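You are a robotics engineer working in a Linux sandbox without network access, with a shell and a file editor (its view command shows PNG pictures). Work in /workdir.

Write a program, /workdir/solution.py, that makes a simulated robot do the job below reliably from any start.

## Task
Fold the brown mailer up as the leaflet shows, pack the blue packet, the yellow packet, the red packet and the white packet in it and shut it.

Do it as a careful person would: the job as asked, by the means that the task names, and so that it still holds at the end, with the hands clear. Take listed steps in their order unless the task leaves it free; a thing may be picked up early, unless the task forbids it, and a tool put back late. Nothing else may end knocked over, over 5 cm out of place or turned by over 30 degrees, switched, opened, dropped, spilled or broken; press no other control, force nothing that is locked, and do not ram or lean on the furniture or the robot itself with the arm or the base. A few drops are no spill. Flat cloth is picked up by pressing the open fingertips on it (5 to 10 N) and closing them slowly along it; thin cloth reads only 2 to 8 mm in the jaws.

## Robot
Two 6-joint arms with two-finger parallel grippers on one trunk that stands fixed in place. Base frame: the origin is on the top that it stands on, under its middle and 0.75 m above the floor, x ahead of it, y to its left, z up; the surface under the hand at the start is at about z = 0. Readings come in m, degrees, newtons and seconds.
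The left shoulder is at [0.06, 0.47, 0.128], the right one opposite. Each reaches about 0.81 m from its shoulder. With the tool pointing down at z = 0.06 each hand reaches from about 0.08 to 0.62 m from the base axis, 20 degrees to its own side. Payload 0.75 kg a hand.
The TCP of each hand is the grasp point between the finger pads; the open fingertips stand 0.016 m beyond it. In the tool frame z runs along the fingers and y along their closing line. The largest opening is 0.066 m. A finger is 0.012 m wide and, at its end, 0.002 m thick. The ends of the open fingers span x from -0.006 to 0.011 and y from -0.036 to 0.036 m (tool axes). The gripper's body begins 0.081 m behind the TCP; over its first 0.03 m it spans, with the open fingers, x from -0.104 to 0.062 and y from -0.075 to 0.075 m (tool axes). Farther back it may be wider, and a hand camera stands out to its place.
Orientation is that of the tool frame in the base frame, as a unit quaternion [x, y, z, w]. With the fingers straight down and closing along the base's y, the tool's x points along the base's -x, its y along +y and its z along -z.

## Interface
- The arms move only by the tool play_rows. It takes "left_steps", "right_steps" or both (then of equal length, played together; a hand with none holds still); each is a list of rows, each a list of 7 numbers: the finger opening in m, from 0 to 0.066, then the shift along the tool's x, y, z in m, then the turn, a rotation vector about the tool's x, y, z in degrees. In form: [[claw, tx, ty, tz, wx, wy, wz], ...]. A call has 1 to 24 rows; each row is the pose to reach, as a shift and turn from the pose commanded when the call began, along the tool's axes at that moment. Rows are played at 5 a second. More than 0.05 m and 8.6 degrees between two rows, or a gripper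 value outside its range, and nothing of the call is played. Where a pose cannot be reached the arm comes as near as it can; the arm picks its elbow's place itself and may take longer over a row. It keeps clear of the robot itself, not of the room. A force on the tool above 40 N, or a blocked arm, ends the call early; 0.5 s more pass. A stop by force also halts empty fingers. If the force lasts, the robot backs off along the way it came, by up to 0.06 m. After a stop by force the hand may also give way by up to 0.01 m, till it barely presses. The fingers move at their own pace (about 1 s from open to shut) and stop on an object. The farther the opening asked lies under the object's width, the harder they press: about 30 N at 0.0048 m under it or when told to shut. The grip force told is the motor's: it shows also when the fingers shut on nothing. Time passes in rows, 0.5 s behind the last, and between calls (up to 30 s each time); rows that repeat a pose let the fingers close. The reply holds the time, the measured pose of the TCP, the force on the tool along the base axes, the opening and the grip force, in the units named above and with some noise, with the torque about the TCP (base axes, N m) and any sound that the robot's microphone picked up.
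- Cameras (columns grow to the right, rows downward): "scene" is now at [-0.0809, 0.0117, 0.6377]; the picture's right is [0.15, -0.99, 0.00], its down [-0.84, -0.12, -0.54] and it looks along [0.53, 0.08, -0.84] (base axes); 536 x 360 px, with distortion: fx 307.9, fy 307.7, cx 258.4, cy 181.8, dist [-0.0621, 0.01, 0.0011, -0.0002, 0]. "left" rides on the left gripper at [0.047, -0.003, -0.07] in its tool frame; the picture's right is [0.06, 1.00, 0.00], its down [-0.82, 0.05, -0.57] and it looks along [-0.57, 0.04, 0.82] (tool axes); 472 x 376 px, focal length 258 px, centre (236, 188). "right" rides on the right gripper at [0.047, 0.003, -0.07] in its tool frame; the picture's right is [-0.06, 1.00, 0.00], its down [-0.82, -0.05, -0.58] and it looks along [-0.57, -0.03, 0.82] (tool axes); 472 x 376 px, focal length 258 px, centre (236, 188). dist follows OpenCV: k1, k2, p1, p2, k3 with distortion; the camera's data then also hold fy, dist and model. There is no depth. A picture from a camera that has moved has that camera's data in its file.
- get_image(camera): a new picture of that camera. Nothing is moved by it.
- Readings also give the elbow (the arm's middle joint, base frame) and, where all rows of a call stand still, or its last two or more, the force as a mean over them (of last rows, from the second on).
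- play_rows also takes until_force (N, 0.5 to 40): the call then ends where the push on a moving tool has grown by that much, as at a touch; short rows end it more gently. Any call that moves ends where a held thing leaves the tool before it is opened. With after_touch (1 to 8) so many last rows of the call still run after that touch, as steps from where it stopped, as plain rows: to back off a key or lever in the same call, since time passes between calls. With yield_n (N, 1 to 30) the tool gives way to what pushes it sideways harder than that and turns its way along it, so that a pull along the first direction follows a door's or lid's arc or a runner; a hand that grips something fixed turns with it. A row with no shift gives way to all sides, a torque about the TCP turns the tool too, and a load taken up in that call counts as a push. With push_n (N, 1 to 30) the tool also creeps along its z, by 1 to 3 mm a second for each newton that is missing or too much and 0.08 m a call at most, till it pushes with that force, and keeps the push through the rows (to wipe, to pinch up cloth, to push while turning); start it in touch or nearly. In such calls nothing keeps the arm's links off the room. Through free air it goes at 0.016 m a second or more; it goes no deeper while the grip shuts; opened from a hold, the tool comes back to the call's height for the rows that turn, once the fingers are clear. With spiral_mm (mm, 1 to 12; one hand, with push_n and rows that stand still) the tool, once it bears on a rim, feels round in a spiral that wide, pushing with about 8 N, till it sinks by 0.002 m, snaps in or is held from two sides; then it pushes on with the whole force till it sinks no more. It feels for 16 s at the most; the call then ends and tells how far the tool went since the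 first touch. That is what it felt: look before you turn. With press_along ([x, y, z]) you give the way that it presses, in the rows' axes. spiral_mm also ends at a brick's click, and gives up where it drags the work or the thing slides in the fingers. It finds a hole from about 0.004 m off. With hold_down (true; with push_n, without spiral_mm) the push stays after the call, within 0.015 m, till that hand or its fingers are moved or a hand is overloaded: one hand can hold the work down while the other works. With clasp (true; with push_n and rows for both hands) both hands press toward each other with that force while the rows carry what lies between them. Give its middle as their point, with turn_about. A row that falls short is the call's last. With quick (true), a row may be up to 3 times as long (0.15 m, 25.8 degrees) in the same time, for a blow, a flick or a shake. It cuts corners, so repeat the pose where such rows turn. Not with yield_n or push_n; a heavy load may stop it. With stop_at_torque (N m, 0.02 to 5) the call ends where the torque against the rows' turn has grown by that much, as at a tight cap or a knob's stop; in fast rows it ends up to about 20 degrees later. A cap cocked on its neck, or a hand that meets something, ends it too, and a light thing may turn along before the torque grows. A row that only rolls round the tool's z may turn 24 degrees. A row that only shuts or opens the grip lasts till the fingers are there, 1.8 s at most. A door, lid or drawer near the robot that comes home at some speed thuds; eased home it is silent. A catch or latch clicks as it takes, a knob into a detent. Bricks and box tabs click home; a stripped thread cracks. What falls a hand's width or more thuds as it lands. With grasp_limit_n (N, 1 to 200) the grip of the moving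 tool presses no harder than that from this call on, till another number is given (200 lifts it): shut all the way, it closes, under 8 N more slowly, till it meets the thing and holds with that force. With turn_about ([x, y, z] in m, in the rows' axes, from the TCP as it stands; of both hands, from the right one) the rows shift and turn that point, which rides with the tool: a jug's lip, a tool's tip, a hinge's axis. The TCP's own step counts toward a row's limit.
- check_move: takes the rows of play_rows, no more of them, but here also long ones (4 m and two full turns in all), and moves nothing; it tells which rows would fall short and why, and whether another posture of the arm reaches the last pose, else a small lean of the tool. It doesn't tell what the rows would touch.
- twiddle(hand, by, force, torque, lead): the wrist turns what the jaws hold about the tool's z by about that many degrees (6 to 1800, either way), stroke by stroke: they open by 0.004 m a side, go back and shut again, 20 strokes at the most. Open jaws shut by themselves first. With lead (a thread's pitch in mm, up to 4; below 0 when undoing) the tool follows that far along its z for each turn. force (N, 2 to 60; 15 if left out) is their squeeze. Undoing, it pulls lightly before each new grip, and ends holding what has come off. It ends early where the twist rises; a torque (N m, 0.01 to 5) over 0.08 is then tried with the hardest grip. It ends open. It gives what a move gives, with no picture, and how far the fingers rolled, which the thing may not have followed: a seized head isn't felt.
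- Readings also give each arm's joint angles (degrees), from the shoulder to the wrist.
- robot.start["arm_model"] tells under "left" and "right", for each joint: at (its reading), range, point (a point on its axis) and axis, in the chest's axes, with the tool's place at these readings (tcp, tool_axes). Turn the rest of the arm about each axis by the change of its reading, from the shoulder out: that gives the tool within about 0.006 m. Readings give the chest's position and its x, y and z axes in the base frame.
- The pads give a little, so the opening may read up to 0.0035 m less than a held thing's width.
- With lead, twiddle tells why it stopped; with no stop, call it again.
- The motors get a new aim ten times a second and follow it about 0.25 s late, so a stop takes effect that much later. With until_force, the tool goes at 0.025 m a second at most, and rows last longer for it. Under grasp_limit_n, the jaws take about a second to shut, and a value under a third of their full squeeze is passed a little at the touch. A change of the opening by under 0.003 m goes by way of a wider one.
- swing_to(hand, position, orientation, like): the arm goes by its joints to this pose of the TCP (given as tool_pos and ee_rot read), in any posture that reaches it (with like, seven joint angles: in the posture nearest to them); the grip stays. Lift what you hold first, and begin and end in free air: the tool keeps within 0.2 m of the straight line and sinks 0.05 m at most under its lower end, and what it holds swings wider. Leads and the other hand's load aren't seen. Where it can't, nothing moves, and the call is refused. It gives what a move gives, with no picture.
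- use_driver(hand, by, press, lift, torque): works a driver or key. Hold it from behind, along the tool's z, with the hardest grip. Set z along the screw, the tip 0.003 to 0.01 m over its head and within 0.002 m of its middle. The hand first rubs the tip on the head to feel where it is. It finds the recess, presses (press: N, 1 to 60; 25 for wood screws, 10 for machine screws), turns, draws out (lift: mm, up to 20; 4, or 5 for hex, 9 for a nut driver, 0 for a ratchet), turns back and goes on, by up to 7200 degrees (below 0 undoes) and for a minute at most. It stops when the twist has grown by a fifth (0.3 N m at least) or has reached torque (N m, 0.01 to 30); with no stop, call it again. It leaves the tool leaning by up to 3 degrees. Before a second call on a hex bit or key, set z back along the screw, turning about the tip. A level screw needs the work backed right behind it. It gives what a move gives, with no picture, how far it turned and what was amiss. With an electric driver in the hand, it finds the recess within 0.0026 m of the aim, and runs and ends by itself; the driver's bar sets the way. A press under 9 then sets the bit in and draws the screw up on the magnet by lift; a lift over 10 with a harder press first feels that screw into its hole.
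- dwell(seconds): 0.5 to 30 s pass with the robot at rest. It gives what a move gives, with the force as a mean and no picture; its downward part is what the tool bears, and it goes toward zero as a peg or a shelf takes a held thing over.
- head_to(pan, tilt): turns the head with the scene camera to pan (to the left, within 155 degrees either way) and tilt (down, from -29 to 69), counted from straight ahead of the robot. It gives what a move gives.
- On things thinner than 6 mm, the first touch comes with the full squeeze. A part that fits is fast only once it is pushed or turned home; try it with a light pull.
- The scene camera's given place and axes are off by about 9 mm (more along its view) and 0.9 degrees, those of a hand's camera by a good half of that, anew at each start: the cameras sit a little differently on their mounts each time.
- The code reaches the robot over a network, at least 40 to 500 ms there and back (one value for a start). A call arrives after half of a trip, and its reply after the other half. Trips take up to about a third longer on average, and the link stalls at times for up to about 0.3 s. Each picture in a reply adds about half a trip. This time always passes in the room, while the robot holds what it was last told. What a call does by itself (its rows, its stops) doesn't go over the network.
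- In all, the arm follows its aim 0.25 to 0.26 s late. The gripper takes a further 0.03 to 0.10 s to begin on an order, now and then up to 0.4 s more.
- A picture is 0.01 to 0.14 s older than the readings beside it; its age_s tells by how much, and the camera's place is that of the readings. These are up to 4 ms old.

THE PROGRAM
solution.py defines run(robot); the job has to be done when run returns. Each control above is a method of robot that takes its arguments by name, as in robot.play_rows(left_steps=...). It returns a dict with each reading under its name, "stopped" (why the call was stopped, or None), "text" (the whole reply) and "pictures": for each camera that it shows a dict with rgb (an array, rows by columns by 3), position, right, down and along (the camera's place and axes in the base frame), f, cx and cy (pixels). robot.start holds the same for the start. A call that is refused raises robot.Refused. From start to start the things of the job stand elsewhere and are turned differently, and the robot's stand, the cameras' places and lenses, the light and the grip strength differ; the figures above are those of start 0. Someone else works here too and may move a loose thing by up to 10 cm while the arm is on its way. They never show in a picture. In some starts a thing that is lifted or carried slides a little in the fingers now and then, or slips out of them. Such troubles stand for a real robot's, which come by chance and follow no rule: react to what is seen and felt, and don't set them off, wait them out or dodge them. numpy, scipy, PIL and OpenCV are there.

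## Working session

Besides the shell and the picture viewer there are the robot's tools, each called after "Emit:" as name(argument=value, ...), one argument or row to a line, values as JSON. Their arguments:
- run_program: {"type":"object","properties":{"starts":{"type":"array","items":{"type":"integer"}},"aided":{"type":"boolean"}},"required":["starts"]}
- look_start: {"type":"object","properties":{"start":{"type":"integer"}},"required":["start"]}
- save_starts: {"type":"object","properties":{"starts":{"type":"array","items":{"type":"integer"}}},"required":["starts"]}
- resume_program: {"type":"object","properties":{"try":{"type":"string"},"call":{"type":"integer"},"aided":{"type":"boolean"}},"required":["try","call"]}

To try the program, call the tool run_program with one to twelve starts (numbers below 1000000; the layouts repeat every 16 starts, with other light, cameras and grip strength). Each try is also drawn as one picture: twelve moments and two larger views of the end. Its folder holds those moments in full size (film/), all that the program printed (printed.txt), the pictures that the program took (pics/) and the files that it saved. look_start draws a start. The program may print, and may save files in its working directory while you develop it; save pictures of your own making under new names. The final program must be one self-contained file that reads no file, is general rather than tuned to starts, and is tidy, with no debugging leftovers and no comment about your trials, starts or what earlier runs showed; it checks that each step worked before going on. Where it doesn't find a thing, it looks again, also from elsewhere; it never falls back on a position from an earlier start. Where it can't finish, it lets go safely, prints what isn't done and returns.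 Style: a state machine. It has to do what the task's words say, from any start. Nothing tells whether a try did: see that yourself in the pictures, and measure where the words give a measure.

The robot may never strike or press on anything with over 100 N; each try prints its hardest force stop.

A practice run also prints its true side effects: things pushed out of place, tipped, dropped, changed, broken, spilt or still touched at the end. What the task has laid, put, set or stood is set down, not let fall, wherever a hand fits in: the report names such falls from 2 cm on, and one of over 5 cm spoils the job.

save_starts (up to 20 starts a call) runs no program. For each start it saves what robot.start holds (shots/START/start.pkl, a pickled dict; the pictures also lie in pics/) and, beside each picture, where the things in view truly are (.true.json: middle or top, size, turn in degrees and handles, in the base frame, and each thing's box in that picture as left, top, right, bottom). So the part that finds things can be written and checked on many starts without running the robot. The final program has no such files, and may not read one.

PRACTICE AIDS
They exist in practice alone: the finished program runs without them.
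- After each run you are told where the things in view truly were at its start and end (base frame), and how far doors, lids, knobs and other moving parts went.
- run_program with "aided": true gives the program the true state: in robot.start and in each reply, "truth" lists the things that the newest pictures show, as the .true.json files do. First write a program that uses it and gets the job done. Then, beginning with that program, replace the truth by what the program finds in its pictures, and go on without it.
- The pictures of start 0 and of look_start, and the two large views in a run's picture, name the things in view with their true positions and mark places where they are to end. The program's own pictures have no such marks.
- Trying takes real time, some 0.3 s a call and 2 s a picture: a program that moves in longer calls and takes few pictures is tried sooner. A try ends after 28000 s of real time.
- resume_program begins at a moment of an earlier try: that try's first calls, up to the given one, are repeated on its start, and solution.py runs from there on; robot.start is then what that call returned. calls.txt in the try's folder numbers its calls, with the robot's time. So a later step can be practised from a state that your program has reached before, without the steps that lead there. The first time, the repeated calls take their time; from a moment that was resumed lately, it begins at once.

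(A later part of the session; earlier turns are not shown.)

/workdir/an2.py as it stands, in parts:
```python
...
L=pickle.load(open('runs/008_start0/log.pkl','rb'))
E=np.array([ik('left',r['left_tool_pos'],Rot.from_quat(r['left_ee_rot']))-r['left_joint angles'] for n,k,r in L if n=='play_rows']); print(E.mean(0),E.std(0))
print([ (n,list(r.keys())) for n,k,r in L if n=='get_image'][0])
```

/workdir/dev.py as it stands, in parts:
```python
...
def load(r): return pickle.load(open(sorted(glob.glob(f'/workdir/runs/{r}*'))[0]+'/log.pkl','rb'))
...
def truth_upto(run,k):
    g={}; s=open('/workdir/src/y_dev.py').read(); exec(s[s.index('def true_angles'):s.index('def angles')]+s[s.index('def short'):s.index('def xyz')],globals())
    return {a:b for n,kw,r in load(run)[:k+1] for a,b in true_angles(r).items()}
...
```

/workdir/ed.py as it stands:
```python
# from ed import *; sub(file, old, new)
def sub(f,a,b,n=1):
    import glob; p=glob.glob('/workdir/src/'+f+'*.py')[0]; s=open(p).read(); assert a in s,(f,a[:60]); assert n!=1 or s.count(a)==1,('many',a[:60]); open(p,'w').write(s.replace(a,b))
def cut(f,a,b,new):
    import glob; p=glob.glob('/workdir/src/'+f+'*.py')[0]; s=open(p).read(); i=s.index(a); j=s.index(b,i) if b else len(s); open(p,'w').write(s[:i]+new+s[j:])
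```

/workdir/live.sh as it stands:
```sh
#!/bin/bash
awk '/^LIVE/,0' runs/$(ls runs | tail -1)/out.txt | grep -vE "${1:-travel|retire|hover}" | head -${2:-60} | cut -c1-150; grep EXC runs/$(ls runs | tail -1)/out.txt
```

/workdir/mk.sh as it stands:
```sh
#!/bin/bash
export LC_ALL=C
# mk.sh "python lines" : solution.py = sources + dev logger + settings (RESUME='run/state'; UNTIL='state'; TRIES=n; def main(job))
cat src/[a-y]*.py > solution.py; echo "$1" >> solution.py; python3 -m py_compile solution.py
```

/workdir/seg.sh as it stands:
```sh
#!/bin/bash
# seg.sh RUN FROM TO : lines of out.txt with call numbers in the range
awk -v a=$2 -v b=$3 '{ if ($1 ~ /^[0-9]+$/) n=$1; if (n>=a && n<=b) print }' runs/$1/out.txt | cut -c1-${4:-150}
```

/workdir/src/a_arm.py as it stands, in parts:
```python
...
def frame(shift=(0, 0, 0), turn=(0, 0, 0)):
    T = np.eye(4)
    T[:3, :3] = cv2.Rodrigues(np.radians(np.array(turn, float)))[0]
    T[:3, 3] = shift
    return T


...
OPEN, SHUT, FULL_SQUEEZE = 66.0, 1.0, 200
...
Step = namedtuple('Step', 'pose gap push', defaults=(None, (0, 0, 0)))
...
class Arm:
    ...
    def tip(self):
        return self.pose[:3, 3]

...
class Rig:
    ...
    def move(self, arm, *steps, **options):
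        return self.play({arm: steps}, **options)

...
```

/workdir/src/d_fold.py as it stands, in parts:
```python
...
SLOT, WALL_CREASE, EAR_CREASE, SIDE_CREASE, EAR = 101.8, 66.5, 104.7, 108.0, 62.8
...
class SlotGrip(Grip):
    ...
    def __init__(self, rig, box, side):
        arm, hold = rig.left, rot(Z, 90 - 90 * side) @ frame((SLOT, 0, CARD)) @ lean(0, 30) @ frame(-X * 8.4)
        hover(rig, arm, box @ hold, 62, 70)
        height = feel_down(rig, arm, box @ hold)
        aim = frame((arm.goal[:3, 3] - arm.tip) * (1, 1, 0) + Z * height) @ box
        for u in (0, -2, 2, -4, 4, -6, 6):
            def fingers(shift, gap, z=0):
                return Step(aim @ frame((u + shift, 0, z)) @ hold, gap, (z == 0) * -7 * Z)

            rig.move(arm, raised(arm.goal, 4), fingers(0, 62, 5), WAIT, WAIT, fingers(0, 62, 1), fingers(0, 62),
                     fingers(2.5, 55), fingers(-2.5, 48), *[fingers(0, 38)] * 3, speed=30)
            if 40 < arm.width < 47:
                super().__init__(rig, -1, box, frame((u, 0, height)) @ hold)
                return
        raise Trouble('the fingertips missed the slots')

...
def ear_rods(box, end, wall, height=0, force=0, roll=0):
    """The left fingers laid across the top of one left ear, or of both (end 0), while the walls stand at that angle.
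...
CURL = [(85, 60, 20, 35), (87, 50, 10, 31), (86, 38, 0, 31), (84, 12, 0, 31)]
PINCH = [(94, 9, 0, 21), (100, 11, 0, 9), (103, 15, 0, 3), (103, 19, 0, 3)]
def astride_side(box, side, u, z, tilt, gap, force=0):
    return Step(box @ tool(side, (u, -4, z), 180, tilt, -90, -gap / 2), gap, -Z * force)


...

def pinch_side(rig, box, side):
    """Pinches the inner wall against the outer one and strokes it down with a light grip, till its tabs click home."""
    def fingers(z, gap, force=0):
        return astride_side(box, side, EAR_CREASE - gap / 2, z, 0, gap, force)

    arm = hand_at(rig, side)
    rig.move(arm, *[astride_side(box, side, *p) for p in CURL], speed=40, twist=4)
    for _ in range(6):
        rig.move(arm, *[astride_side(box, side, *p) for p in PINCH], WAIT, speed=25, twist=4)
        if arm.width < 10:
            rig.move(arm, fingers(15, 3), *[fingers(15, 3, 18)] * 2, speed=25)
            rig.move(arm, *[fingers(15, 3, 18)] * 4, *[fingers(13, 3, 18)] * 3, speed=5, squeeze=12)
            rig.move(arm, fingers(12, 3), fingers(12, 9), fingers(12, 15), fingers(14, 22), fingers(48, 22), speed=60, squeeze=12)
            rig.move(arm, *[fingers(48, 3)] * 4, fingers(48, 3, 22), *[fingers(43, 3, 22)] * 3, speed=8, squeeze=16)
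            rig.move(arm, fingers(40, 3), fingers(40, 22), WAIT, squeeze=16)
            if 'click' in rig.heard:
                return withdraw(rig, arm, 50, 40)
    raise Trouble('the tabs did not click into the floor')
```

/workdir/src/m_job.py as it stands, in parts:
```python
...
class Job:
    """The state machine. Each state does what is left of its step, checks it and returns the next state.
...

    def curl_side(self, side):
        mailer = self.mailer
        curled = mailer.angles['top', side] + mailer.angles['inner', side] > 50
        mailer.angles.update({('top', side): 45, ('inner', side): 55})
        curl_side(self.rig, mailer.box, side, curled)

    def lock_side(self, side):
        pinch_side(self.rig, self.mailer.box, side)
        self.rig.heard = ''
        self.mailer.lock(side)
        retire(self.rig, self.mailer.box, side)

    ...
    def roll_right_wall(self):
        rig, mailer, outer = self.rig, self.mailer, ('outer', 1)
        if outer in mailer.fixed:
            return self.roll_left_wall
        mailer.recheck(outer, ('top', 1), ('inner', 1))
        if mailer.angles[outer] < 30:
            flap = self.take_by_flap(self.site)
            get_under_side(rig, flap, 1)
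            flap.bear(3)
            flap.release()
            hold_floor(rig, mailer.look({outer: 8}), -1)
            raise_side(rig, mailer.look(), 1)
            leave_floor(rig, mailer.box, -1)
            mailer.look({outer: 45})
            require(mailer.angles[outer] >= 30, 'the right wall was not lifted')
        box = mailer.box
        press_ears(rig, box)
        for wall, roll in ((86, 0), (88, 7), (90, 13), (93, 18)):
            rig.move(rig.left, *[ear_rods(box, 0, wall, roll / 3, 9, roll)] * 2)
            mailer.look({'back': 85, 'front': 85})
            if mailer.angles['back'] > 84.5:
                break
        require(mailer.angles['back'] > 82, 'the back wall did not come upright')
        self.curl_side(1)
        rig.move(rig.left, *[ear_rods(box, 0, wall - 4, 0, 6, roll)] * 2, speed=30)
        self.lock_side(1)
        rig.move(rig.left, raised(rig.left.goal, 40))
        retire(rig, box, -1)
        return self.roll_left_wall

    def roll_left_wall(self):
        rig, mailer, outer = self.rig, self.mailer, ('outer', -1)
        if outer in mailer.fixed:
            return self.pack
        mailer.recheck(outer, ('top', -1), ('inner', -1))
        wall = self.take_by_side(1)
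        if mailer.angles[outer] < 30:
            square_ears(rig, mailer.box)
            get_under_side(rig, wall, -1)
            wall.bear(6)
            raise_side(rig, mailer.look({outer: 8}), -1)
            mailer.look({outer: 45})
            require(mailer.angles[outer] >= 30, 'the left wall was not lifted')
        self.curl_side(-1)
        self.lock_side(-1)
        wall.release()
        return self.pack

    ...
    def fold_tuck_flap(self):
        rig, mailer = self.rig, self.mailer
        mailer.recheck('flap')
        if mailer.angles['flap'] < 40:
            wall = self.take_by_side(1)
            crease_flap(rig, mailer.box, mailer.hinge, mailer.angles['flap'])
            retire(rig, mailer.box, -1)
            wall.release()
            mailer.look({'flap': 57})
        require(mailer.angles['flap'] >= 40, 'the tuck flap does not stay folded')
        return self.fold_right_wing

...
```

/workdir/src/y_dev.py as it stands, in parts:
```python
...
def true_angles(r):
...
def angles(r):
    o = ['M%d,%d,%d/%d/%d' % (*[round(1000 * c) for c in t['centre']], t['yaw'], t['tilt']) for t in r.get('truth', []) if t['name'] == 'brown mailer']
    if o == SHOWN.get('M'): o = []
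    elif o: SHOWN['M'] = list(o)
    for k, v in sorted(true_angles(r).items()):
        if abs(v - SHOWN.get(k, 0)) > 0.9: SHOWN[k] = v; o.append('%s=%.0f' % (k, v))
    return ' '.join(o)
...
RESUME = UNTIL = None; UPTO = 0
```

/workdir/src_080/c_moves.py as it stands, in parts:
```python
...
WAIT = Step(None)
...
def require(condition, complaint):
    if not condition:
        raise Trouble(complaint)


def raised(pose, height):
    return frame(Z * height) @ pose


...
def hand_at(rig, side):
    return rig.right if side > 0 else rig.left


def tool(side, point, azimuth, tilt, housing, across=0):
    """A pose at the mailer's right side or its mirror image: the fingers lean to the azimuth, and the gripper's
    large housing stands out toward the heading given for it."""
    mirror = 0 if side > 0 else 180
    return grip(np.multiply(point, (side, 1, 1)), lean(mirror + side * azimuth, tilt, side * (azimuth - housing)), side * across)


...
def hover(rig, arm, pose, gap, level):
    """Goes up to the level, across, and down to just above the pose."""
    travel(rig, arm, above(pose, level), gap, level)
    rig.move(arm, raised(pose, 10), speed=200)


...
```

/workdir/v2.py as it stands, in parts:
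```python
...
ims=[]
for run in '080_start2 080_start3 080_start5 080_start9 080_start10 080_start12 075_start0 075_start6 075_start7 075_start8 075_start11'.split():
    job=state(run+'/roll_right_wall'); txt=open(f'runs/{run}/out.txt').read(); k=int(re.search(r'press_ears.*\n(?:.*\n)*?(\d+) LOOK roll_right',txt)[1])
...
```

```bash
cd /workdir && cat > b.py <<'E'
from dev import *
import sys
truth_upto('080_start2',1)
for run in sys.argv[1:]:
  for s in 'rl':
    last=0; o=[]; clicked=0
    for k,(n,kw,r) in enumerate(load(run)):
        A=sys.modules['dev'].true_angles(r); key=s+'wt'
        if key in A and A[key]>75 and A.get(s+'iw',99)>85 and (abs(A[key]-last)>0.35 or 'click' in r['text']): last=A[key]; o.append('%d%s:%s/%s/%s'%(k,'*'*('click' in r['text']),A.get(s+'ow',''),A[key],A.get(s+'iw','')))
    print(run,s,*o)
E
python3 b.py 080_start5 075_start0 073_start1 073_start4 085_start3; ./seg.sh 075_start0 358 363; ./seg.sh 073_start4 486 488;  ./seg.sh 073_start4 536 542
```

```text
080_start5 r 304:90.0/76.5/102.7 305:89.6/77.5/101.7 308*:89.8/80.2/99.1 324:90.0/79.8/100.5 336*:89.9/79.6/100.8 340:89.6/78.7/100.5 483:89.6/78.1/101.1 499:89.7/77.4/101.8 527:89.7/76.8/102.3
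080_start5 l 336*:90.3/80.3/99.0 514:89.6/79.3/99.9 529:/78.7/
075_start0 r 327:89.7/77.3/101.9 328:89.7/77.7/101.5 329:89.6/78.4/100.8 334*:89.8/80.1/99.2 340:89.7/80.5/99.8 356:90.4/81.2/99.2 361*:90.0/81.0/99.3 455:90.3/81.4/99.0 505:89.6/82.3/97.0
075_start0 l 361*:90.4/85.2/94.1 362:89.5/85.8/93.5 492:89.6/84.5/94.8 507:/83.9/
073_start1 r 304:89.7/75.3/103.8 305:89.7/75.7/103.5 306:89.7/76.4/102.8 311*:90.4/79.4/99.8 317:89.7/79.9/100.5 331:90.4/80.7/99.7 336*:89.8/80.4/99.9
073_start1 l 336*:90.4/84.2/95.1 337:89.5/84.8/94.5 472:90.0/84.4/96.0 477:89.6/83.2/96.1 492:/82.8/
073_start4 r 321:89.7/77.4/101.8 322:89.7/77.9/101.3 323:89.7/78.6/100.6 328*:90.0/80.6/98.7 334:89.7/81.1/99.3 353*:89.8/81.3/99.1 487:89.7/81.8/98.5 540:89.6/82.6/96.7
073_start4 l 353*:90.3/80.8/98.5 542:/80.2/
085_start3 r 279:89.9/79.7/100.7 280*:89.6/79.5/99.7 282:89.6/79.0/100.2 312:90.4/79.7/100.7 313*:89.7/79.5/100.9 321:89.6/79.0/100.2
085_start3 l 313*:89.7/80.4/99.9 317:89.6/80.0/99.3
358  .withdraw<roll_side l e1,2,-0 F1,-0,-6 w28.5 
359  .travel<hover l e1,0,0 F6,-10,-1 w5.9 
360  .hover<seat_side l e0,-0,0 F0,-1,4 w5.9 
TEXT 361 ['heard: click, click']
361  .seat_side l e-0,-1,1 F3,-3,23 w5.9 liw=94 lwt=85
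362  .seat_side l e-0,-0,1 F-0,-1,-6 w5.9 
363  .retire l e1,0,1 F4,-7,0 w5.9 
486  .travel<__init__ r e-1,1,-0 F-2,-13,-2 w35.8 bw=85 fw=86 rbe=90 rfe=90 riw=98 row=90
487  .__init__<hold_side r e1,-3,-6 F-1,-6,2 w8.4 M248,80,2/-89/0
488 LOOK fold_wing q111 243,80,-89 err -4.0,0.7,-0.6 l=-5(-1) tf=-8(-1) rlw=10(0)
536  .travel<tuck_flap l e-2,-0,0 F-6,2,-8 w40.3 
537  .travel<tuck_flap l e-2,0,-0 F-7,9,-6 w44.2 
538  .tuck_flap l e-0,1,1 F9,-11,6 w44.2 l=0 tf=56
539  .tuck_flap l e2,2,-0 F8,-10,6 w44.2 l=10 tf=75
540  .tuck_flap l e2,2,2 F4,-8,7 w44.2 bw=91 l=14 tf=88
541  .tuck_flap l e3,0,4 F3,-9,7 w44.2 l=25 tf=95
542  .tuck_flap l e2,-1,2 F-2,-0,9 w44.2 l=38 lwt=80 tf=103
```

```bash
cd /workdir && cat > ex/b3.py <<E
TRIES=1; RESUME='080_start3/roll_right_wall'; UPTO=269
def lock_side(job, side):
    rig = job.rig; box = job.mailer.box; arm = rig.right
    def say(*a): A = true_angles(rig.robot.last); print('   ', *a, [A.get(k) for k in ('row', 'rwt', 'riw', 'bw', 'fw')], np.round(arm.tip[2], 1), arm.force[2])
    pinch_side(rig, box, side); say('pinched')
    def seats(L):
      for u, f in L:
        pose = box @ tool(1, (u, -15, 66), 180, 0, -90)
        hover(rig, arm, pose, SHUT, 78)
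        rig.move(arm, WAIT, pose, *[Step(pose, None, -f * Z)] * 3, speed=40); say(u, f)
        rig.move(arm, raised(pose, 12)); say('    up')
    seats(((103, 12), (101, 12), (99, 12), (101, 22)))
    rig.move(rig.left, *[ear_rods(box, 0, 88, 2, 9, 7)] * 3); say('walls')
    seats(((103, 12), (101, 12), (99, 12), (101, 22)))
    rig.move(rig.left, raised(rig.left.goal, 30)); say('free')
    raise Halt
Job.lock_side = lock_side
E
./mk.sh "$(cat ex/b3.py)"
```

```text
(no output)
```

Emit:
resume_program(
  try="080_start3",
  call=269,
  aided=true,
)

```text
start 3: the program ran to its end; ended at 870 s after 51 calls; force stops 0; side effects: none; picture: runs/087_start3/film.png
truly, at the start (base frame, m): brown mailer middle [0.18, 0.286, 0.002], turned -74.0 degrees; blue packet middle [0.576, 0.231, 0.008], turned 8.0 degrees; brown mailer inside top [0.184, 0.287, 0.003], turned -74.0 degrees; yellow packet middle [0.363, 0.071, 0.008], turned 23.0 degrees; red packet middle [0.555, 0.342, 0.008], turned -81.0 degrees; white packet middle [0.375, -0.059, 0.008], turned -82.0 degrees; leaflet middle [0.494, -0.56, 0.133], turned -90.0 degrees; large grey hook middle [0.301, -0.376, 0.005], turned -10.0 degrees; brown mailer back wall middle [0.275, 0.312, 0.002], turned to -0.0 degrees (shut 90.0, open 0.0); brown mailer lid middle [0.368, 0.338, 0.002], turned to -0.0 degrees (shut 90.0, open 0.0); white neck cover middle [0.275, -0.26, 0.007], turned -78.0 degrees; brown mailer left lid wing middle [0.337, 0.454, 0.002], turned to 0.0 degrees (shut 90.0, open 0.0); brown mailer left back ear middle [0.237, 0.442, 0.002], turned to 0.0 degrees (shut 90.0, open 0.0); brown mailer right lid wing middle [0.401, 0.222, 0.002], turned to 0.0 degrees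 (shut 90.0, open 0.0); brown mailer right back ear middle [0.31, 0.182, 0.002], turned to 0.0 degrees (shut 90.0, open 0.0); brown mailer tuck flap middle [0.457, 0.363, 0.002], turned to -0.0 degrees (shut 90.0, open 0.0)
truly, at the end (base frame, m): brown mailer middle [0.249, 0.085, 0.002], turned -91.0 degrees; blue packet middle [0.576, 0.231, 0.008], turned 8.0 degrees; brown mailer inside top [0.253, 0.085, 0.003], turned -91.0 degrees; yellow packet middle [0.498, 0.5, 0.008], turned 74.0 degrees; red packet middle [0.555, 0.342, 0.008], turned -81.0 degrees; white packet middle [0.413, 0.481, 0.008], turned 37.0 degrees; brown mailer right wall top middle [0.249, -0.02, 0.065], turned to 90.7 degrees (shut 90.0, open 0.0); brown mailer right inner wall middle [0.249, -0.016, 0.033], turned to 88.7 degrees (shut 90.0, open 0.0); brown mailer right outer wall middle [0.249, -0.023, 0.033], turned to 89.5 degrees (shut 90.0, open 0.0); brown mailer right front ear middle [0.21, -0.019, 0.034], turned to 89.5 degrees (shut 90.0, open 0.0); brown mailer left front ear middle [0.211, 0.197, 0.034], turned to 77.5 degrees (shut 90.0, open 0.0); brown mailer left back ear middle [0.29, 0.193, 0.034], turned to 83.1 degrees (shut 90.0, open 0.0); brown mailer right back ear middle [0.288, -0.02, 0.034], turned to 89.5 degrees (shut 90.0, open 0.0); brown mailer left lid wing middle [0.328, 0.205, 0.131], turned to 0.7 degrees (shut 90.0, open 0.0); brown mailer right lid wing middle [0.326, -0.036, 0.131], turned to 0.1 degrees (shut 90.0, open 0.0); brown mailer left outer wall middle [0.251, 0.225, 0.002], turned to 0.5 degrees (shut 90.0, open 0.0)
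truly, parts that move: brown mailer back wall turns from 90 (shut) to 0 (open) degrees: -0 at the start, -0 to 86.6 on the way, 86.6 at the end; brown mailer lid turns from 90 (shut) to 0 (open) degrees: -0 at the start, -0.8 to -0 on the way, -0.7 at the end; brown mailer left lid wing turns from 90 (shut) to 0 (open) degrees: 0 at the start, 0 to 0.7 on the way, 0.7 at the end; brown mailer left back ear turns from 90 (shut) to 0 (open) degrees: 0 at the start, 0 to 90.4 on the way, 83.1 at the end; brown mailer right lid wing turns from 90 (shut) to 0 (open) degrees: 0 at the start, 0 to 0.1 on the way, 0.1 at the end; brown mailer right back ear turns from 90 (shut) to 0 (open) degrees: 0 at the start, 0 to 90.1 on the way, 89.5 at the end; brown mailer tuck flap turns from 90 (shut) to 0 (open) degrees: -0 at the start, -1.4 to -0 on the way, -1.4 at the end; brown mailer left front ear turns from 90 (shut) to 0 (open) degrees: 78 at the start, 77.5 to 81.7 on the way, 77.5 at the end
```

```bash
cd /workdir && ./live.sh "travel|hover|seats|pinch_side"
```

```text
LIVE
269  .press_ears l e-3,-0,0 F-2,-1,-8 w0.0 bw=74
270  .press_ears l e-6,1,-3 F0,0,14 w37.8 bw=83 fw=90 lbe=89
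271  .roll_right_wall l e-5,-1,-2 F2,0,16 w34.4 bw=84 fw=92 lbe=90 lfe=81 low=0
272 LOOK roll_right_wall q232 246,88,-89 err -4.3,-3.0,-0.6 lfe=88(81)
273  .roll_right_wall l e-8,1,-4 F5,-3,-2 w30.5 bw=86 fw=90 lbe=88
274 LOOK roll_right_wall q237 246,88,-89 err -4.3,-3.0,-0.6 lfe=88(80)
276  .curl_side r e3,2,4 F-2,-9,5 w35.0 rbe=90 riw=12 row=90 rwt=62
277  .roll_right_wall l e-10,1,-3 F-4,3,-1 w38.1 bw=84 fw=85 lbe=88 lfe=80 rwt=63
TEXT 281 ['heard: click, click']
    pinched [89.6, 79.6, 99.6, 84, 84] 90.1 -7.0
    103 12 [90.4, 80.6, 98.6, 84, 84] 66.7 21.3
        up [89.6, 81.1, 98.1, 84, 84] 78.2 -7.0
    101 12 [89.9, 83.6, 95.7, 84, 84] 66.7 17.97
        up [89.5, 84.3, 95.1, 84, 84] 78.1 -7.4
    99 12 [89.9, 86.0, 94.3, 84, 84] 64.5 16.27
        up [89.5, 86.2, 93.1, 84, 84] 77.6 -6.8
    101 22 [89.7, 89.5, 90.9, 85, 85] 64.2 28.77
        up [89.5, 89.8, 89.5, 85, 85] 79.7 -8.1
302  .lock_side l e-4,-0,-2 F-2,1,16 w29.4 fw=87 lbe=86 lfe=82
    walls [89.5, 89.7, 89.6, 85, 87] 80.7 -6.98
    103 12 [89.5, 89.7, 89.6, 85, 87] 60.3 12.35
        up [89.5, 89.7, 89.6, 85, 87] 79.0 -7.2
    101 12 [89.5, 89.7, 89.6, 85, 87] 59.3 11.45
        up [89.5, 89.7, 89.6, 85, 87] 78.8 -7.3
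    99 12 [89.5, 89.7, 89.6, 85, 87] 56.7 8.7
        up [89.5, 89.7, 89.6, 85, 87] 79.2 -6.9
    101 22 [89.6, 90.4, 89.6, 85, 87] 54.6 17.93
        up [89.5, 90.7, 88.7, 85, 87] 78.5 -5.8
319  .lock_side l e-4,1,0 F-0,1,-6 w30.8 M249,85,2/-91/0 lbe=83 lfe=78
    free [89.5, 90.7, 88.7, 85, 87] 79.2 -3.8
END M249,85,2/-91/0 bw=85 fw=87 lbe=83 lfe=78 rbe=90 rfe=90 riw=89 row=90 rwt=91 b -151,324,99 y -419,241,165 r -262,301,10 w -398,157,128
```

```bash
cd /workdir; cat > e1.py <<'E'
from ed import *
cut('d_','def pinch_side',None,'''def pinch_side(rig, box, side):
    """Pinches the inner wall against the outer one, then strokes it down with a light grip, so that its tabs go into the slots."""
    def fingers(z, gap, force=0):
        return astride_side(box, side, EAR_CREASE - gap / 2, z, 0, gap, force)

    arm = hand_at(rig, side)
    rig.move(arm, *[astride_side(box, side, *p) for p in CURL], speed=40, twist=4)
    for _ in range(5):
        if arm.width > 10:
            rig.move(arm, *[astride_side(box, side, *p) for p in PINCH], WAIT, speed=25, twist=4)
    require(arm.width <= 10, 'the inner wall does not close')
    rig.move(arm, fingers(15, 3), *[fingers(15, 3, 18)] * 2, speed=25)
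    rig.move(arm, *[fingers(15, 3, 18)] * 4, *[fingers(13, 3, 18)] * 4, speed=5, squeeze=12)
    rig.move(arm, fingers(12, 3), fingers(12, 9), fingers(12, 15), fingers(14, 26), fingers(90, 36), squeeze=12)


def seat_side(rig, box, side):
    """Presses the inner edge of the rolled wall's top, so that its tabs sink fully into the floor."""
    arm = hand_at(rig, side)
    for u in (102, 99):
        pose = box @ tool(side, (u, -15, 66), 180, 0, 180)
        hover(rig, arm, pose, 24, 80)
        rig.move(arm, pose, *[Step(pose, None, -20 * Z)] * 3, raised(pose, 20), speed=40)
''')
sub('m_',"""        self.rig.heard = ''
""","""        seat_side(self.rig, self.mailer.box, side)
        require('click' in self.rig.heard, 'the tabs did not click into the floor')
        self.rig.heard = ''
""")
E
python3 e1.py; ./seg.sh 080_start9 334 339; ./mk.sh "TRIES=1; RESUME='080_start9/roll_right_wall'; UPTO=336; UNTIL='pack'"
```

```text
334  .retire l e2,-1,2 F7,-5,0 w0.0 
335  .travel<retire l e0,0,0 F-6,1,-6 w0.0 
336 LOOK roll_right_wall q274 246,85,-89 err -2.2,1.1,0.1 lfe=87(79)
337  .travel<hover l e0,2,-2 F1,-1,4 w0.0 
338  .hover<press_ears l e-0,1,-1 F2,-0,5 w0.0 
339  .press_ears l e-2,1,-1 F5,-2,-6 w0.0 fw=77
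```

Emit:
resume_program(
  try="080_start9",
  call=336,
  aided=true,
)

```text
start 9: the program ran to its end; ended at 1017 s after 67 calls; force stops 2, the hardest at 51 N; side effects: none; picture: runs/088_start9/film.png
truly, at the start (base frame, m): brown mailer middle [0.066, 0.284, 0.002], turned -93.0 degrees; blue packet middle [0.497, 0.398, 0.008], turned 20.0 degrees; brown mailer inside top [0.07, 0.284, 0.003], turned -93.0 degrees; yellow packet middle [0.121, -0.051, 0.008], turned 117.0 degrees; red packet middle [0.456, 0.298, 0.008], turned -72.0 degrees; white packet middle [0.365, 0.043, 0.008], turned -46.0 degrees; leaflet middle [0.494, -0.56, 0.133], turned -90.0 degrees; large grey hook middle [0.301, -0.376, 0.005], turned -10.0 degrees; brown mailer left lid wing middle [0.269, 0.393, 0.002], turned to 0.0 degrees (shut 90.0, open 0.0); brown mailer tuck flap middle [0.352, 0.267, 0.002], turned to -0.0 degrees (shut 90.0, open 0.0); brown mailer lid middle [0.26, 0.273, 0.002], turned to -0.0 degrees (shut 90.0, open 0.0); white neck cover middle [0.275, -0.26, 0.007], turned -78.0 degrees; brown mailer left back ear middle [0.17, 0.413, 0.002], turned to 0.0 degrees (shut 90.0, open 0.0); teal dryer arm middle [0.475, 0.548, 0.008], turned -173.0 degrees; black grip pad middle [0.195, -0.305, 0.004], turned -105.0 degrees; white hanger frame middle [0.157, -0.56, 0.01], turned -90.0 degrees
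truly, at the end (base frame, m): brown mailer middle [0.238, 0.081, 0.002], turned -91.0 degrees; blue packet middle [0.497, 0.398, 0.008], turned 20.0 degrees; brown mailer inside top [0.242, 0.081, 0.003], turned -91.0 degrees; yellow packet middle [0.366, 0.571, 0.008], turned 54.0 degrees; red packet middle [0.444, 0.468, 0.008], turned 0.0 degrees; white packet middle [0.352, 0.467, 0.008], turned 0.0 degrees; white neck cover middle [0.275, -0.26, 0.007], turned -78.0 degrees; wide steel spring middle [0.2, -0.235, 0.01], turned -70.0 degrees; brown mailer right lid wing middle [0.314, -0.041, 0.131], turned to 0.1 degrees (shut 90.0, open 0.0); black grip pad middle [0.195, -0.305, 0.004], turned -105.0 degrees; brown mailer left lid wing middle [0.319, 0.2, 0.131], turned to 0.6 degrees (shut 90.0, open 0.0); large grey hook middle [0.301, -0.376, 0.005], turned -10.0 degrees; brown mailer right wall top middle [0.236, -0.024, 0.065], turned to 86.4 degrees (shut 90.0, open 0.0); white hanger lever middle [0.094, -0.216, 0.004], turned -85.0 degrees; blue hanger jaw middle [0.074, -0.293, 0.012], turned -96.0 degrees; brown mailer right outer wall middle [0.236, -0.027, 0.033], turned to 89.5 degrees (shut 90.0, open 0.0)
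truly, parts that move: brown mailer left lid wing turns from 90 (shut) to 0 (open) degrees: 0 at the start, 0 to 0.9 on the way, 0.6 at the end; brown mailer tuck flap turns from 90 (shut) to 0 (open) degrees: -0 at the start, -2 to 0.1 on the way, -0.6 at the end; brown mailer lid turns from 90 (shut) to 0 (open) degrees: -0 at the start, -0.6 to 0.5 on the way, -0.4 at the end; brown mailer left back ear turns from 90 (shut) to 0 (open) degrees: 0 at the start, -1.2 to 170.8 on the way, 89.5 at the end; brown mailer back wall turns from 90 (shut) to 0 (open) degrees: -0 at the start, -0.6 to 140.3 on the way, 84.9 at the end; brown mailer right lid wing turns from 90 (shut) to 0 (open) degrees: 0 at the start, 0 to 0.1 on the way, 0.1 at the end; brown mailer right back ear turns from 90 (shut) to 0 (open) degrees: 0 at the start, -32.7 to 165.9 on the way, 89.5 at the end; brown mailer right outer wall turns from 90 (shut) to 0 (open) degrees: 0 at the start, 0 to 90.3 on the way, 89.5 at the end
```

```bash
cd /workdir && ./live.sh "travel|hover|retire|LOOK"; for s in 2 9 10; do grep -B7 -m1 "^STOP" runs/080_start$s/out.txt | cut -c1-110; done
```

```text
LIVE
339  .press_ears l e-3,2,-2 F3,0,-7 w0.0 fw=77
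340  .press_ears l e-1,1,0 F-1,1,-9 w0.0 bw=73
341  .press_ears l e-3,0,-3 F0,-0,14 w37.8 bw=85 fw=90 lbe=90 lfe=81
342  .roll_right_wall l e-3,0,-3 F1,-2,14 w33.6 bw=88 fw=92
345  .curl_side r e3,2,5 F-3,-7,4 w35.8 rbe=90 rfe=90 riw=13 row=90 rwt=59
346  .roll_right_wall l e-4,1,-3 F-2,1,-6 w42.2 bw=84 fw=87 lfe=80 rwt=61
347  .pinch_side r e-1,2,2 F0,3,6 w31.4 bw=85 lbe=88 riw=67 rwt=92
348  .pinch_side r e2,-1,-1 F1,2,-8 w8.6 M250,84,4/-90/1 bw=84 fw=84 lfe=79 riw=110 rwt=70
349  .pinch_side r e2,-1,-1 F1,2,22 w8.6 M250,84,2/-90/0 riw=108 rwt=73
TEXT 350 ['heard: click, click']
350  .pinch_side r e2,-1,-0 F2,5,25 w8.6 riw=100 rwt=80
351  .pinch_side r e2,-1,1 F1,1,-6 w36.5 rwt=79
354  .seat_side r e1,0,1 F1,2,-7 w24.3 M250,83,2/-90/0 lbe=86 riw=94 rwt=86
357  .seat_side r e0,-1,2 F4,8,-5 w24.3 bw=85 riw=92 rwt=88
361  .roll_right_wall l e-0,-0,-1 F-1,0,-7 w42.2 
363 STATE roll_left_wall call 363 M250,83,2/-90/0 rwt=88
366  .__init__<hold_side r e2,-1,-0 F-0,2,6 w8.6 lbe=86 riw=93
368  .carry<bring r e-0,-0,-0 F-1,-3,5 w8.6 M234,82,2/-90/0
372  .square_ears l e-1,-0,-1 F6,-6,-4 w39.7 lbe=88 lfe=88
376  .get_under_side r e1,-1,1 F2,15,-4 w8.6 l e-0,1,-1 F2,1,6 w65.9 M235,81,10/-90/4
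377  .get_under_side l e-1,0,-0 F-6,4,3 w65.9 M235,80,10/-90/4
378  .bear r e1,-1,-0 F-2,-10,7 w8.6 M236,81,2/-91/0 liw=3 low=7 lwt=4
380  .raise_side l e-1,2,-0 F-6,8,-2 w65.9 M237,81,3/-91/1 lbe=89 lfe=89 liw=6 low=88 lwt=7
381  .raise_side l e1,-1,-0 F0,-0,-7 w65.9 M237,81,2/-91/0 lbe=88 lfe=88 liw=1 low=41 lwt=1
385  .curl_side l e1,-1,3 F2,-1,10 w34.9 M237,80,2/-91/0 lbe=91 lfe=91 liw=13 low=90 lwt=62
386  .pinch_side l e0,-2,1 F1,-3,6 w31.4 lbe=90 lfe=90 liw=68 low=89 lwt=92
387  .pinch_side l e0,1,-1 F0,-1,-11 w9.0 M238,81,3/-91/1 liw=110 low=90 lwt=70
TEXT 388 ['heard: click, click']
388  .pinch_side l e0,1,-4 F4,-7,15 w9.0 M238,81,2/-91/0 liw=100 lwt=81
389  .pinch_side l e0,1,-3 F2,-4,18 w8.6 
390  .pinch_side l e2,0,1 F0,-1,-7 w35.8 
393  .seat_side l e-0,1,-0 F0,-1,-7 w24.3 liw=89 lwt=91
396  .seat_side l e0,0,0 F0,-1,-8 w24.3 
400  .withdraw<release r e-0,-1,-1 F1,1,-6 w39.4 
402 STATE pack call 402 M238,81,2/-91/0 lwt=91
END M238,81,2/-91/0 lwt=91 b -321,253,111 y -492,119,145 r -390,199,91 w -387,107,91
66  .travel<put l e-1,-2,-2 F-4,0,-5 w60.3 
70 LOOK spread_blank q206 101,287,-88 err 5.1,-2.4,-0.1
71  .travel<hover l e-0,1,-2 F1,-1,5 w64.3 
72  .hover<__init__ l e-1,2,-1 F0,-2,4 w64.3 
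73  .feel_down l e-1,2,-2 F1,0,4 w64.3 
74  .feel_down l e-1,1,-2 F1,4,10 w64.3 
75  .feel_down l e-0,1,0 F2,10,14 w63.8 M96,289,2/-88/0
STOP 76 stopped in row 9 (left hand): the force on the tool passed its limit at 41 N (the readings are from af
66  .travel<put r e-2,-0,1 F1,2,-6 w60.2 
70 LOOK spread_blank q187 61,283,-92 err -5.0,-1.0,0.1
71  .travel<hover l e-2,-1,1 F0,-2,5 w64.3 
72  .hover<__init__ l e-2,2,-1 F0,-2,5 w64.3 
73  .feel_down l e-2,2,-1 F1,-2,6 w64.3 
74  .feel_down l e-1,2,-2 F3,-1,5 w64.3 
75  .feel_down l e-0,1,-0 F4,7,17 w64.3 
STOP 76 stopped in row 8 (left hand): the force on the tool passed its limit at 51 N (the readings are from af
65  .put r e-1,-1,-1 F5,9,-1 w60.0 
66  .travel<put r e2,1,-3 F2,1,-5 w60.0 
70 LOOK spread_blank q182 72,286,-77 err 2.8,-1.9,0.4
71  .travel<hover l e-2,4,-2 F-0,-1,4 w64.1 
72  .hover<__init__ l e-2,4,-1 F-2,-1,4 w64.1 
73  .feel_down l e-1,3,-2 F-3,4,11 w64.1 
74  .feel_down l e-1,2,1 F-6,8,15 w64.1 
STOP 75 stopped in row 9 (left hand): the force on the tool passed its limit at 41 N (the readings are from af
```

```bash
cd /workdir && for f in runs/080_start*/out.txt runs/075_start*/out.txt; do echo $f | cut -d/ -f2 | tr '\n' ' '; sed -n '/STATE spread_blank /,/STATE raise_front/p' $f | grep -E "\.__init__<(spread|raise_back)|^STOP|LOOK spread" | sed -E 's/.*LOOK spread_blank q[0-9]+ ([-0-9,]+) .*/[\1]/; s/.* F([-0-9,]+) w([0-9]+).*/\1:\2/; s/STOP.*/STOP/' | tr '\n' ' '; echo; done; python3 - <<'E'
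import os; os.chdir('/workdir')
from dev import *
for r,k in(('080_start2',76),('080_start9',76),('080_start10',75)): print(load(r)[k][2]['text'][:420].replace('\n',' | ')); print(load(r)[k][2]['left_force'],load(r)[k][2]['left_joint angles'])
E
```

```text
080_start10 [72,286,-77] STOP 1,2,0:56 [73,285,-77] -3,8,8:41 -5,12,16:41 
080_start12 [86,285,-88] 4,8,14:38 3,11,13:41 -5,11,15:42 
080_start2 [101,287,-88] STOP 0,2,-1:52 [100,287,-87] 3,17,18:41 STOP -4,14,17:41 
080_start3 [177,282,-74] -2,13,15:41 -3,9,16:41 
080_start5 [131,255,-103] -0,9,12:38 -3,13,14:38 -0,8,9:41 -4,11,16:41 
080_start9 [61,283,-92] STOP -1,-2,-2:61 [61,282,-92] STOP 1,-1,2:61 [61,282,-92] 3,12,15:41 -2,7,11:41 
075_start0 [140,212,-95] -1,14,16:41 -2,11,14:41 
075_start10 
075_start11 [165,227,-84] -2,11,12:41 -3,9,10:41 
075_start6 [94,269,-92] 1,7,9:37 -1,9,11:38 -0,12,12:41 -3,7,14:38 -3,9,15:38 -4,4,11:41 STOP -5,8,15:41 STOP -4,10,13:41 
075_start7 [162,276,-69] -1,13,15:41 -4,9,14:41 
075_start8 [182,200,97] 3,-8,0:41 [151,198,13] -3,-1,11:42 -4,9,15:41 
time_s: 178.2 | left_tool_pos: [0.0999, 0.1926, 0.0155] | left_ee_rot: [0.678, 0.692, -0.176, 0.174] | left_force: [0.1, 1.6, 0.7] | left_wrist_torque: [-0.26, -0.15, 0.23] | left_grip_width: 0.0487 | left_grip_force: 0.1 | left_joint angles: [77.7, -9.4, 0.0, 153.5, 36.5, 9.7, -45.8] | left_elbow: [0.0621, 0.4602, 0.434] | right_tool_pos: [0.2572, -0.2551, 0.2227] | right_ee_rot: [-0.391, 0.92, -0.006, -0.009] | right_force: [0.0, 0.6, 0
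[0.1, 1.6, 0.7] [77.7, -9.4, 0.0, 153.5, 36.5, 9.7, -45.8]
time_s: 158.2 | left_tool_pos: [0.0549, 0.1796, 0.0231] | left_ee_rot: [0.703, 0.657, -0.196, 0.188] | left_force: [-1.8, 2.0, -3.3] | left_wrist_torque: [-0.24, -0.14, 0.09] | left_grip_width: 0.0608 | left_grip_force: 0.2 | left_joint angles: [89.8, -9.9, 0.0, 153.2, 18.1, 5.6, -21.7] | left_elbow: [0.0602, 0.463, 0.4342] | right_tool_pos: [0.2605, -0.2528, 0.2239] | right_ee_rot: [-0.389, 0.921, 0.004, -0.005] | right_force: [4.6, 4.8,
[-1.8, 2.0, -3.3] [89.8, -9.9, 0.0, 153.2, 18.1, 5.6, -21.7]
time_s: 155.5 | left_tool_pos: [0.0919, 0.1896, 0.0184] | left_ee_rot: [0.629, 0.735, -0.153, 0.2] | left_force: [-3.6, 2.3, 3.1] | left_wrist_torque: [0.35, -0.34, 0.12] | left_grip_width: 0.0557 | left_grip_force: 0.0 | left_joint angles: [86.5, -9.9, 0.0, 153.4, -29.0, 8.7, 33.0] | left_elbow: [0.0599, 0.4629, 0.4338] | right_tool_pos: [0.2581, -0.2496, 0.2192] | right_ee_rot: [-0.347, 0.938, 0.017, -0.013] | right_force: [4.4, 3.8, 4.
[-3.6, 2.3, 3.1] [86.5, -9.9, 0.0, 153.4, -29.0, 8.7, 33.0]
```

```bash
cd /workdir && cat > e1.py <<'E'
from ed import *
sub('d_',"""        for u in (0, -2, 2, -4, 4, -6, 6):
            def fingers(shift, gap, z=0):
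                return Step(aim @ frame((u + shift, 0, z)) @ hold, gap, (z == 0) * -7 * Z)
""","""        vigour = np.interp(arm.q[4], (10, 25), (0.5, 1))  # a straight wrist makes the force read high
        for u in (0, -2, 2, -4, 4, -6, 6):
            def fingers(shift, gap, z=0):
                return Step(aim @ frame((u + shift * vigour, 0, z)) @ hold, gap, (z == 0) * -7 * vigour * Z)
""")
sub('m_',"""    def curl_side(self, side):
        mailer = self.mailer
        curled = mailer.angles['top', side] + mailer.angles['inner', side] > 50
""","""    def is_curled(self, side):
        return self.mailer.angles['top', side] + self.mailer.angles['inner', side] > 50

    def is_lifted(self, side):
        return self.mailer.angles['outer', side] >= (20 if self.is_curled(side) else 30)

    def curl_side(self, side):
        mailer, curled = self.mailer, self.is_curled(side)
""")
sub('m_',"""        if mailer.angles[outer] < 30:
            flap =""","""        if not self.is_lifted(1):
            flap =""")
sub('m_',"if mailer.angles[outer] < 30:","if not self.is_lifted(-1):")
sub('m_',"mailer.angles[outer] >= 30, 'the right","self.is_lifted(1), 'the right")
sub('m_',"mailer.angles[outer] >= 30, 'the left","self.is_lifted(-1), 'the left")
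sub('m_',"mailer.angles['flap'] < 40","mailer.angles['flap'] < 34")
sub('m_',"mailer.angles['flap'] >= 40","mailer.angles['flap'] >= 34")
E
python3 e1.py; ./mk.sh "TRIES=3"; cp -r src src_089
```

```text
(no output)
```

Emit:
run_program(
  starts=[14,15,17,19,20,22,23,24,25,26,29,43],
  aided=true,
)

```text
start 14: the program ran to its end; ended at 1375 s after 527 calls; force stops 0; side effects: none; picture: runs/089_start14/film.png
truly, at the start (base frame, m): brown mailer middle [0.135, 0.217, 0.002], turned -68.0 degrees; blue packet middle [0.526, 0.361, 0.008], turned -106.0 degrees; brown mailer inside top [0.138, 0.219, 0.003], turned -68.0 degrees; yellow packet middle [0.21, -0.091, 0.008], turned 56.0 degrees; red packet middle [0.335, -0.028, 0.008], turned 59.0 degrees; white packet middle [0.572, 0.233, 0.008], turned -93.0 degrees; brown mailer right inner wall middle [0.214, 0.024, 0.002], turned to 0.0 degrees (shut 90.0, open 0.0); brown mailer right wall top middle [0.201, 0.056, 0.002], turned to 0.0 degrees (shut 90.0, open 0.0); brown mailer right back ear middle [0.275, 0.129, 0.002], turned to 0.0 degrees (shut 90.0, open 0.0); brown mailer right outer wall middle [0.188, 0.088, 0.002], turned to 0.0 degrees (shut 90.0, open 0.0); brown mailer left lid wing middle [0.27, 0.403, 0.002], turned to 0.0 degrees (shut 90.0, open 0.0); brown mailer tuck flap middle [0.4, 0.327, 0.002], turned to -0.0 degrees (shut 90.0, open 0.0); brown mailer lid middle [0.315, 0.291, 0.002], turned to -0.0 degrees (shut 90.0, open 0.0); brown mailer right lid wing middle [0.362, 0.18, 0.002], turned to 0.0 degrees (shut 90.0, open 0.0); leaflet middle [0.525, -0.062, 0.133], turned -84.0 degrees; brown mailer right front ear middle [0.096, 0.056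, 0.002], turned to -0.0 degrees (shut 90.0, open 0.0)
truly, at the end (base frame, m): white neck cover middle [0.275, -0.26, 0.007], turned -78.0 degrees; wide steel spring middle [0.2, -0.235, 0.01], turned -70.0 degrees; black grip pad middle [0.195, -0.305, 0.004], turned -105.0 degrees; large grey hook middle [0.301, -0.376, 0.005], turned -10.0 degrees; brown mailer right wall top middle [0.238, -0.029, 0.065], turned to 83.2 degrees (shut 90.0, open 0.0); white hanger lever middle [0.094, -0.216, 0.004], turned -85.0 degrees; blue hanger jaw middle [0.074, -0.293, 0.012], turned -96.0 degrees; brown mailer right outer wall middle [0.238, -0.032, 0.033], turned to 89.6 degrees (shut 90.0, open 0.0); brown mailer left wall top middle [0.252, 0.181, 0.065], turned to 88.2 degrees (shut 90.0, open 0.0); brown mailer right inner wall middle [0.238, -0.025, 0.034], turned to 96.1 degrees (shut 90.0, open 0.0); teal dryer arm middle [0.475, 0.548, 0.008], turned -173.0 degrees; brown mailer right front ear middle [0.199, -0.026, 0.034], turned to 89.5 degrees (shut 90.0, open 0.0); brown mailer left outer wall middle [0.252, 0.185, 0.033], turned to 89.6 degrees (shut 90.0, open 0.0); brown mailer left inner wall middle [0.252, 0.177, 0.034], turned to 91.2 degrees (shut 90.0, open 0.0); brown mailer left lid wing middle [0.251, 0.173, 0.039], turned to 90.5 degrees (shut 90.0, open 0.0); leaflet middle [0.525, -0.062, 0.133], turned -84.0 degrees
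truly, parts that move: brown mailer right inner wall turns from 90 (shut) to 0 (open) degrees: 0 at the start, 0 to 110.5 on the way, 96.1 at the end; brown mailer right wall top turns from 90 (shut) to 0 (open) degrees: 0 at the start, 0 to 91.5 on the way, 83.2 at the end; brown mailer right back ear turns from 90 (shut) to 0 (open) degrees: 0 at the start, -34.4 to 163.9 on the way, 89.6 at the end; brown mailer right outer wall turns from 90 (shut) to 0 (open) degrees: 0 at the start, 0 to 90.5 on the way, 89.6 at the end; brown mailer left lid wing turns from 90 (shut) to 0 (open) degrees: 0 at the start, -0.2 to 172 on the way, 90.5 at the end; brown mailer tuck flap turns from 90 (shut) to 0 (open) degrees: -0 at the start, -1.5 to 118.3 on the way, 88.7 at the end; brown mailer lid turns from 90 (shut) to 0 (open) degrees: -0 at the start, -4.7 to 90.8 on the way, 90.8 at the end; brown mailer right lid wing turns from 90 (shut) to 0 (open) degrees: 0 at the start, 0 to 172 on the way, 90.3 at the end

start 15: the program ran to its end; ended at 1417 s after 533 calls; force stops 0; side effects: none; picture: runs/089_start15/film.png
truly, at the start (base frame, m): brown mailer middle [0.113, 0.271, 0.002], turned -114.0 degrees; blue packet middle [0.507, 0.444, 0.008], turned 68.0 degrees; brown mailer inside top [0.117, 0.269, 0.003], turned -114.0 degrees; yellow packet middle [0.285, -0.062, 0.008], turned 77.0 degrees; red packet middle [0.463, 0.311, 0.008], turned 150.0 degrees; white packet middle [0.357, 0.074, 0.011], turned -104.0 degrees; leaflet middle [0.494, -0.51, 0.133], turned -90.0 degrees; large grey hook middle [0.301, -0.326, 0.005], turned -10.0 degrees; brown mailer left inner wall middle [0.2, 0.462, 0.002], turned to 0.0 degrees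 (shut 90.0, open 0.0); brown mailer left back ear middle [0.257, 0.354, 0.002], turned to 0.0 degrees (shut 90.0, open 0.0); brown mailer left wall top middle [0.186, 0.43, 0.002], turned to 0.0 degrees (shut 90.0, open 0.0); teal dryer arm middle [0.475, 0.598, 0.008], turned -173.0 degrees; brown mailer left lid wing middle [0.342, 0.3, 0.002], turned to 0.0 degrees (shut 90.0, open 0.0); white neck cover middle [0.275, -0.21, 0.007], turned -78.0 degrees; brown mailer left outer wall middle [0.171, 0.399, 0.002], turned to 0.0 degrees (shut 90.0, open 0.0); black grip pad middle [0.195, -0.255, 0.004], turned -105.0 degrees
truly, at the end (base frame, m): white neck cover middle [0.275, -0.21, 0.007], turned -78.0 degrees; wide steel spring middle [0.2, -0.185, 0.01], turned -70.0 degrees; black grip pad middle [0.195, -0.255, 0.004], turned -105.0 degrees; large grey hook middle [0.301, -0.326, 0.005], turned -10.0 degrees; brown mailer right wall top middle [0.24, -0.027, 0.065], turned to 82.8 degrees (shut 90.0, open 0.0); blue hanger jaw middle [0.074, -0.243, 0.012], turned -96.0 degrees; white hanger lever middle [0.094, -0.166, 0.004], turned -85.0 degrees; brown mailer right outer wall middle [0.239, -0.03, 0.033], turned to 89.6 degrees (shut 90.0, open 0.0); brown mailer left wall top middle [0.25, 0.183, 0.065], turned to 88.2 degrees (shut 90.0, open 0.0); brown mailer right inner wall middle [0.24, -0.023, 0.034], turned to 96.5 degrees (shut 90.0, open 0.0); brown mailer right front ear middle [0.2, -0.025, 0.034], turned to 89.5 degrees (shut 90.0, open 0.0); brown mailer left outer wall middle [0.25, 0.187, 0.033], turned to 89.6 degrees (shut 90.0, open 0.0); brown mailer left inner wall middle [0.25, 0.18, 0.034], turned to 91.1 degrees (shut 90.0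, open 0.0); brown mailer left lid wing middle [0.249, 0.174, 0.039], turned to 92.8 degrees (shut 90.0, open 0.0); teal dryer arm middle [0.475, 0.598, 0.008], turned -173.0 degrees; grey end stop middle [0.02, -0.34, 0.007], turned -100.0 degrees
truly, parts that move: brown mailer left inner wall turns from 90 (shut) to 0 (open) degrees: 0 at the start, 0 to 109.8 on the way, 91.1 at the end; brown mailer left back ear turns from 90 (shut) to 0 (open) degrees: 0 at the start, -1.2 to 169.8 on the way, 89.6 at the end; brown mailer left wall top turns from 90 (shut) to 0 (open) degrees: 0 at the start, 0 to 91.2 on the way, 88.2 at the end; brown mailer left lid wing turns from 90 (shut) to 0 (open) degrees: 0 at the start, 0 to 172 on the way, 92.8 at the end; brown mailer left outer wall turns from 90 (shut) to 0 (open) degrees: 0 at the start, 0 to 90.5 on the way, 89.6 at the end; brown mailer back wall turns from 90 (shut) to 0 (open) degrees: -0 at the start, -0.6 to 140.4 on the way, 91.2 at the end; brown mailer lid turns from 90 (shut) to 0 (open) degrees: -0 at the start, -2.6 to 90.8 on the way, 90.8 at the end; brown mailer tuck flap turns from 90 (shut) to 0 (open) degrees: -0 at the start, -1.7 to 117.2 on the way, 88.7 at the end

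start 17: the program ran to its end; ended at 1328 s after 513 calls; force stops 0; side effects: none; picture: runs/089_start17/film.png
truly, at the start (base frame, m): brown mailer middle [0.09, 0.264, 0.002], turned -62.0 degrees; blue packet middle [0.486, 0.331, 0.008], turned 32.0 degrees; brown mailer inside top [0.094, 0.266, 0.003], turned -62.0 degrees; yellow packet middle [0.302, 0.033, 0.008], turned -4.0 degrees; red packet middle [0.581, 0.421, 0.008], turned 153.0 degrees; white packet middle [0.13, -0.053, 0.008], turned 176.0 degrees; leaflet middle [0.494, -0.56, 0.133], turned -90.0 degrees; large grey hook middle [0.301, -0.376, 0.005], turned -10.0 degrees; brown mailer tuck flap middle [0.344, 0.399, 0.002], turned to -0.0 degrees (shut 90.0, open 0.0); white neck cover middle [0.275, -0.26, 0.007], turned -78.0 degrees; brown mailer lid middle [0.262, 0.355, 0.002], turned to -0.0 degrees (shut 90.0, open 0.0); black grip pad middle [0.195, -0.305, 0.004], turned -105.0 degrees; brown mailer left lid wing middle [0.207, 0.462, 0.002], turned to 0.0 degrees (shut 90.0, open 0.0); teal dryer arm middle [0.475, 0.548, 0.008], turned -173.0 degrees; wide steel spring middle [0.2, -0.235, 0.01], turned -70.0 degrees; brown mailer right lid wing middle [0.32, 0.249, 0.002], turned to 0.0 degrees (shut 90.0, open 0.0)
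truly, at the end (base frame, m): white neck cover middle [0.275, -0.26, 0.007], turned -78.0 degrees; wide steel spring middle [0.2, -0.235, 0.01], turned -70.0 degrees; black grip pad middle [0.195, -0.305, 0.004], turned -105.0 degrees; large grey hook middle [0.301, -0.376, 0.005], turned -10.0 degrees; brown mailer right wall top middle [0.238, -0.016, 0.065], turned to 85.8 degrees (shut 90.0, open 0.0); white hanger lever middle [0.094, -0.216, 0.004], turned -85.0 degrees; brown mailer left wall top middle [0.247, 0.194, 0.065], turned to 89.2 degrees (shut 90.0, open 0.0); blue hanger jaw middle [0.074, -0.293, 0.012], turned -96.0 degrees; brown mailer right outer wall middle [0.237, -0.02, 0.033], turned to 89.6 degrees (shut 90.0, open 0.0); brown mailer left outer wall middle [0.247, 0.197, 0.033], turned to 89.6 degrees (shut 90.0, open 0.0); brown mailer right inner wall middle [0.238, -0.013, 0.034], turned to 93.5 degrees (shut 90.0, open 0.0); teal dryer arm middle [0.475, 0.548, 0.008], turned -173.0 degrees; brown mailer right front ear middle [0.198, -0.015, 0.034], turned to 89.5 degrees (shut 90.0, open 0.0); brown mailer left inner wall middle [0.246, 0.19, 0.034], turned to 90.1 degrees (shut 90.0, open 0.0); brown mailer left lid wing middle [0.246, 0.186, 0.039], turned to 89.8 degrees (shut 90.0, open 0.0); leaflet middle [0.523, -0.065, 0.133], turned -96.0 degrees
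truly, parts that move: brown mailer tuck flap turns from 90 (shut) to 0 (open) degrees: -0 at the start, -2.1 to 116.6 on the way, 88.7 at the end; brown mailer lid turns from 90 (shut) to 0 (open) degrees: -0 at the start, -3.1 to 90.8 on the way, 90.8 at the end; brown mailer left lid wing turns from 90 (shut) to 0 (open) degrees: 0 at the start, 0 to 172 on the way, 89.8 at the end; brown mailer right lid wing turns from 90 (shut) to 0 (open) degrees: 0 at the start, 0 to 172 on the way, 90.2 at the end; brown mailer back wall turns from 90 (shut) to 0 (open) degrees: -0 at the start, -0.6 to 140.2 on the way, 91.2 at the end; brown mailer right back ear turns from 90 (shut) to 0 (open) degrees: 0 at the start, -32.3 to 165.7 on the way, 89.6 at the end; brown mailer right outer wall turns from 90 (shut) to 0 (open) degrees: 0 at the start, 0 to 90.4 on the way, 89.6 at the end; brown mailer right wall top turns from 90 (shut) to 0 (open) degrees: 0 at the start, 0 to 93.4 on the way, 85.8 at the end

start 19: the program ran to its end; ended at 1520 s after 556 calls; force stops 0; side effects: none; picture: runs/089_start19/film.png
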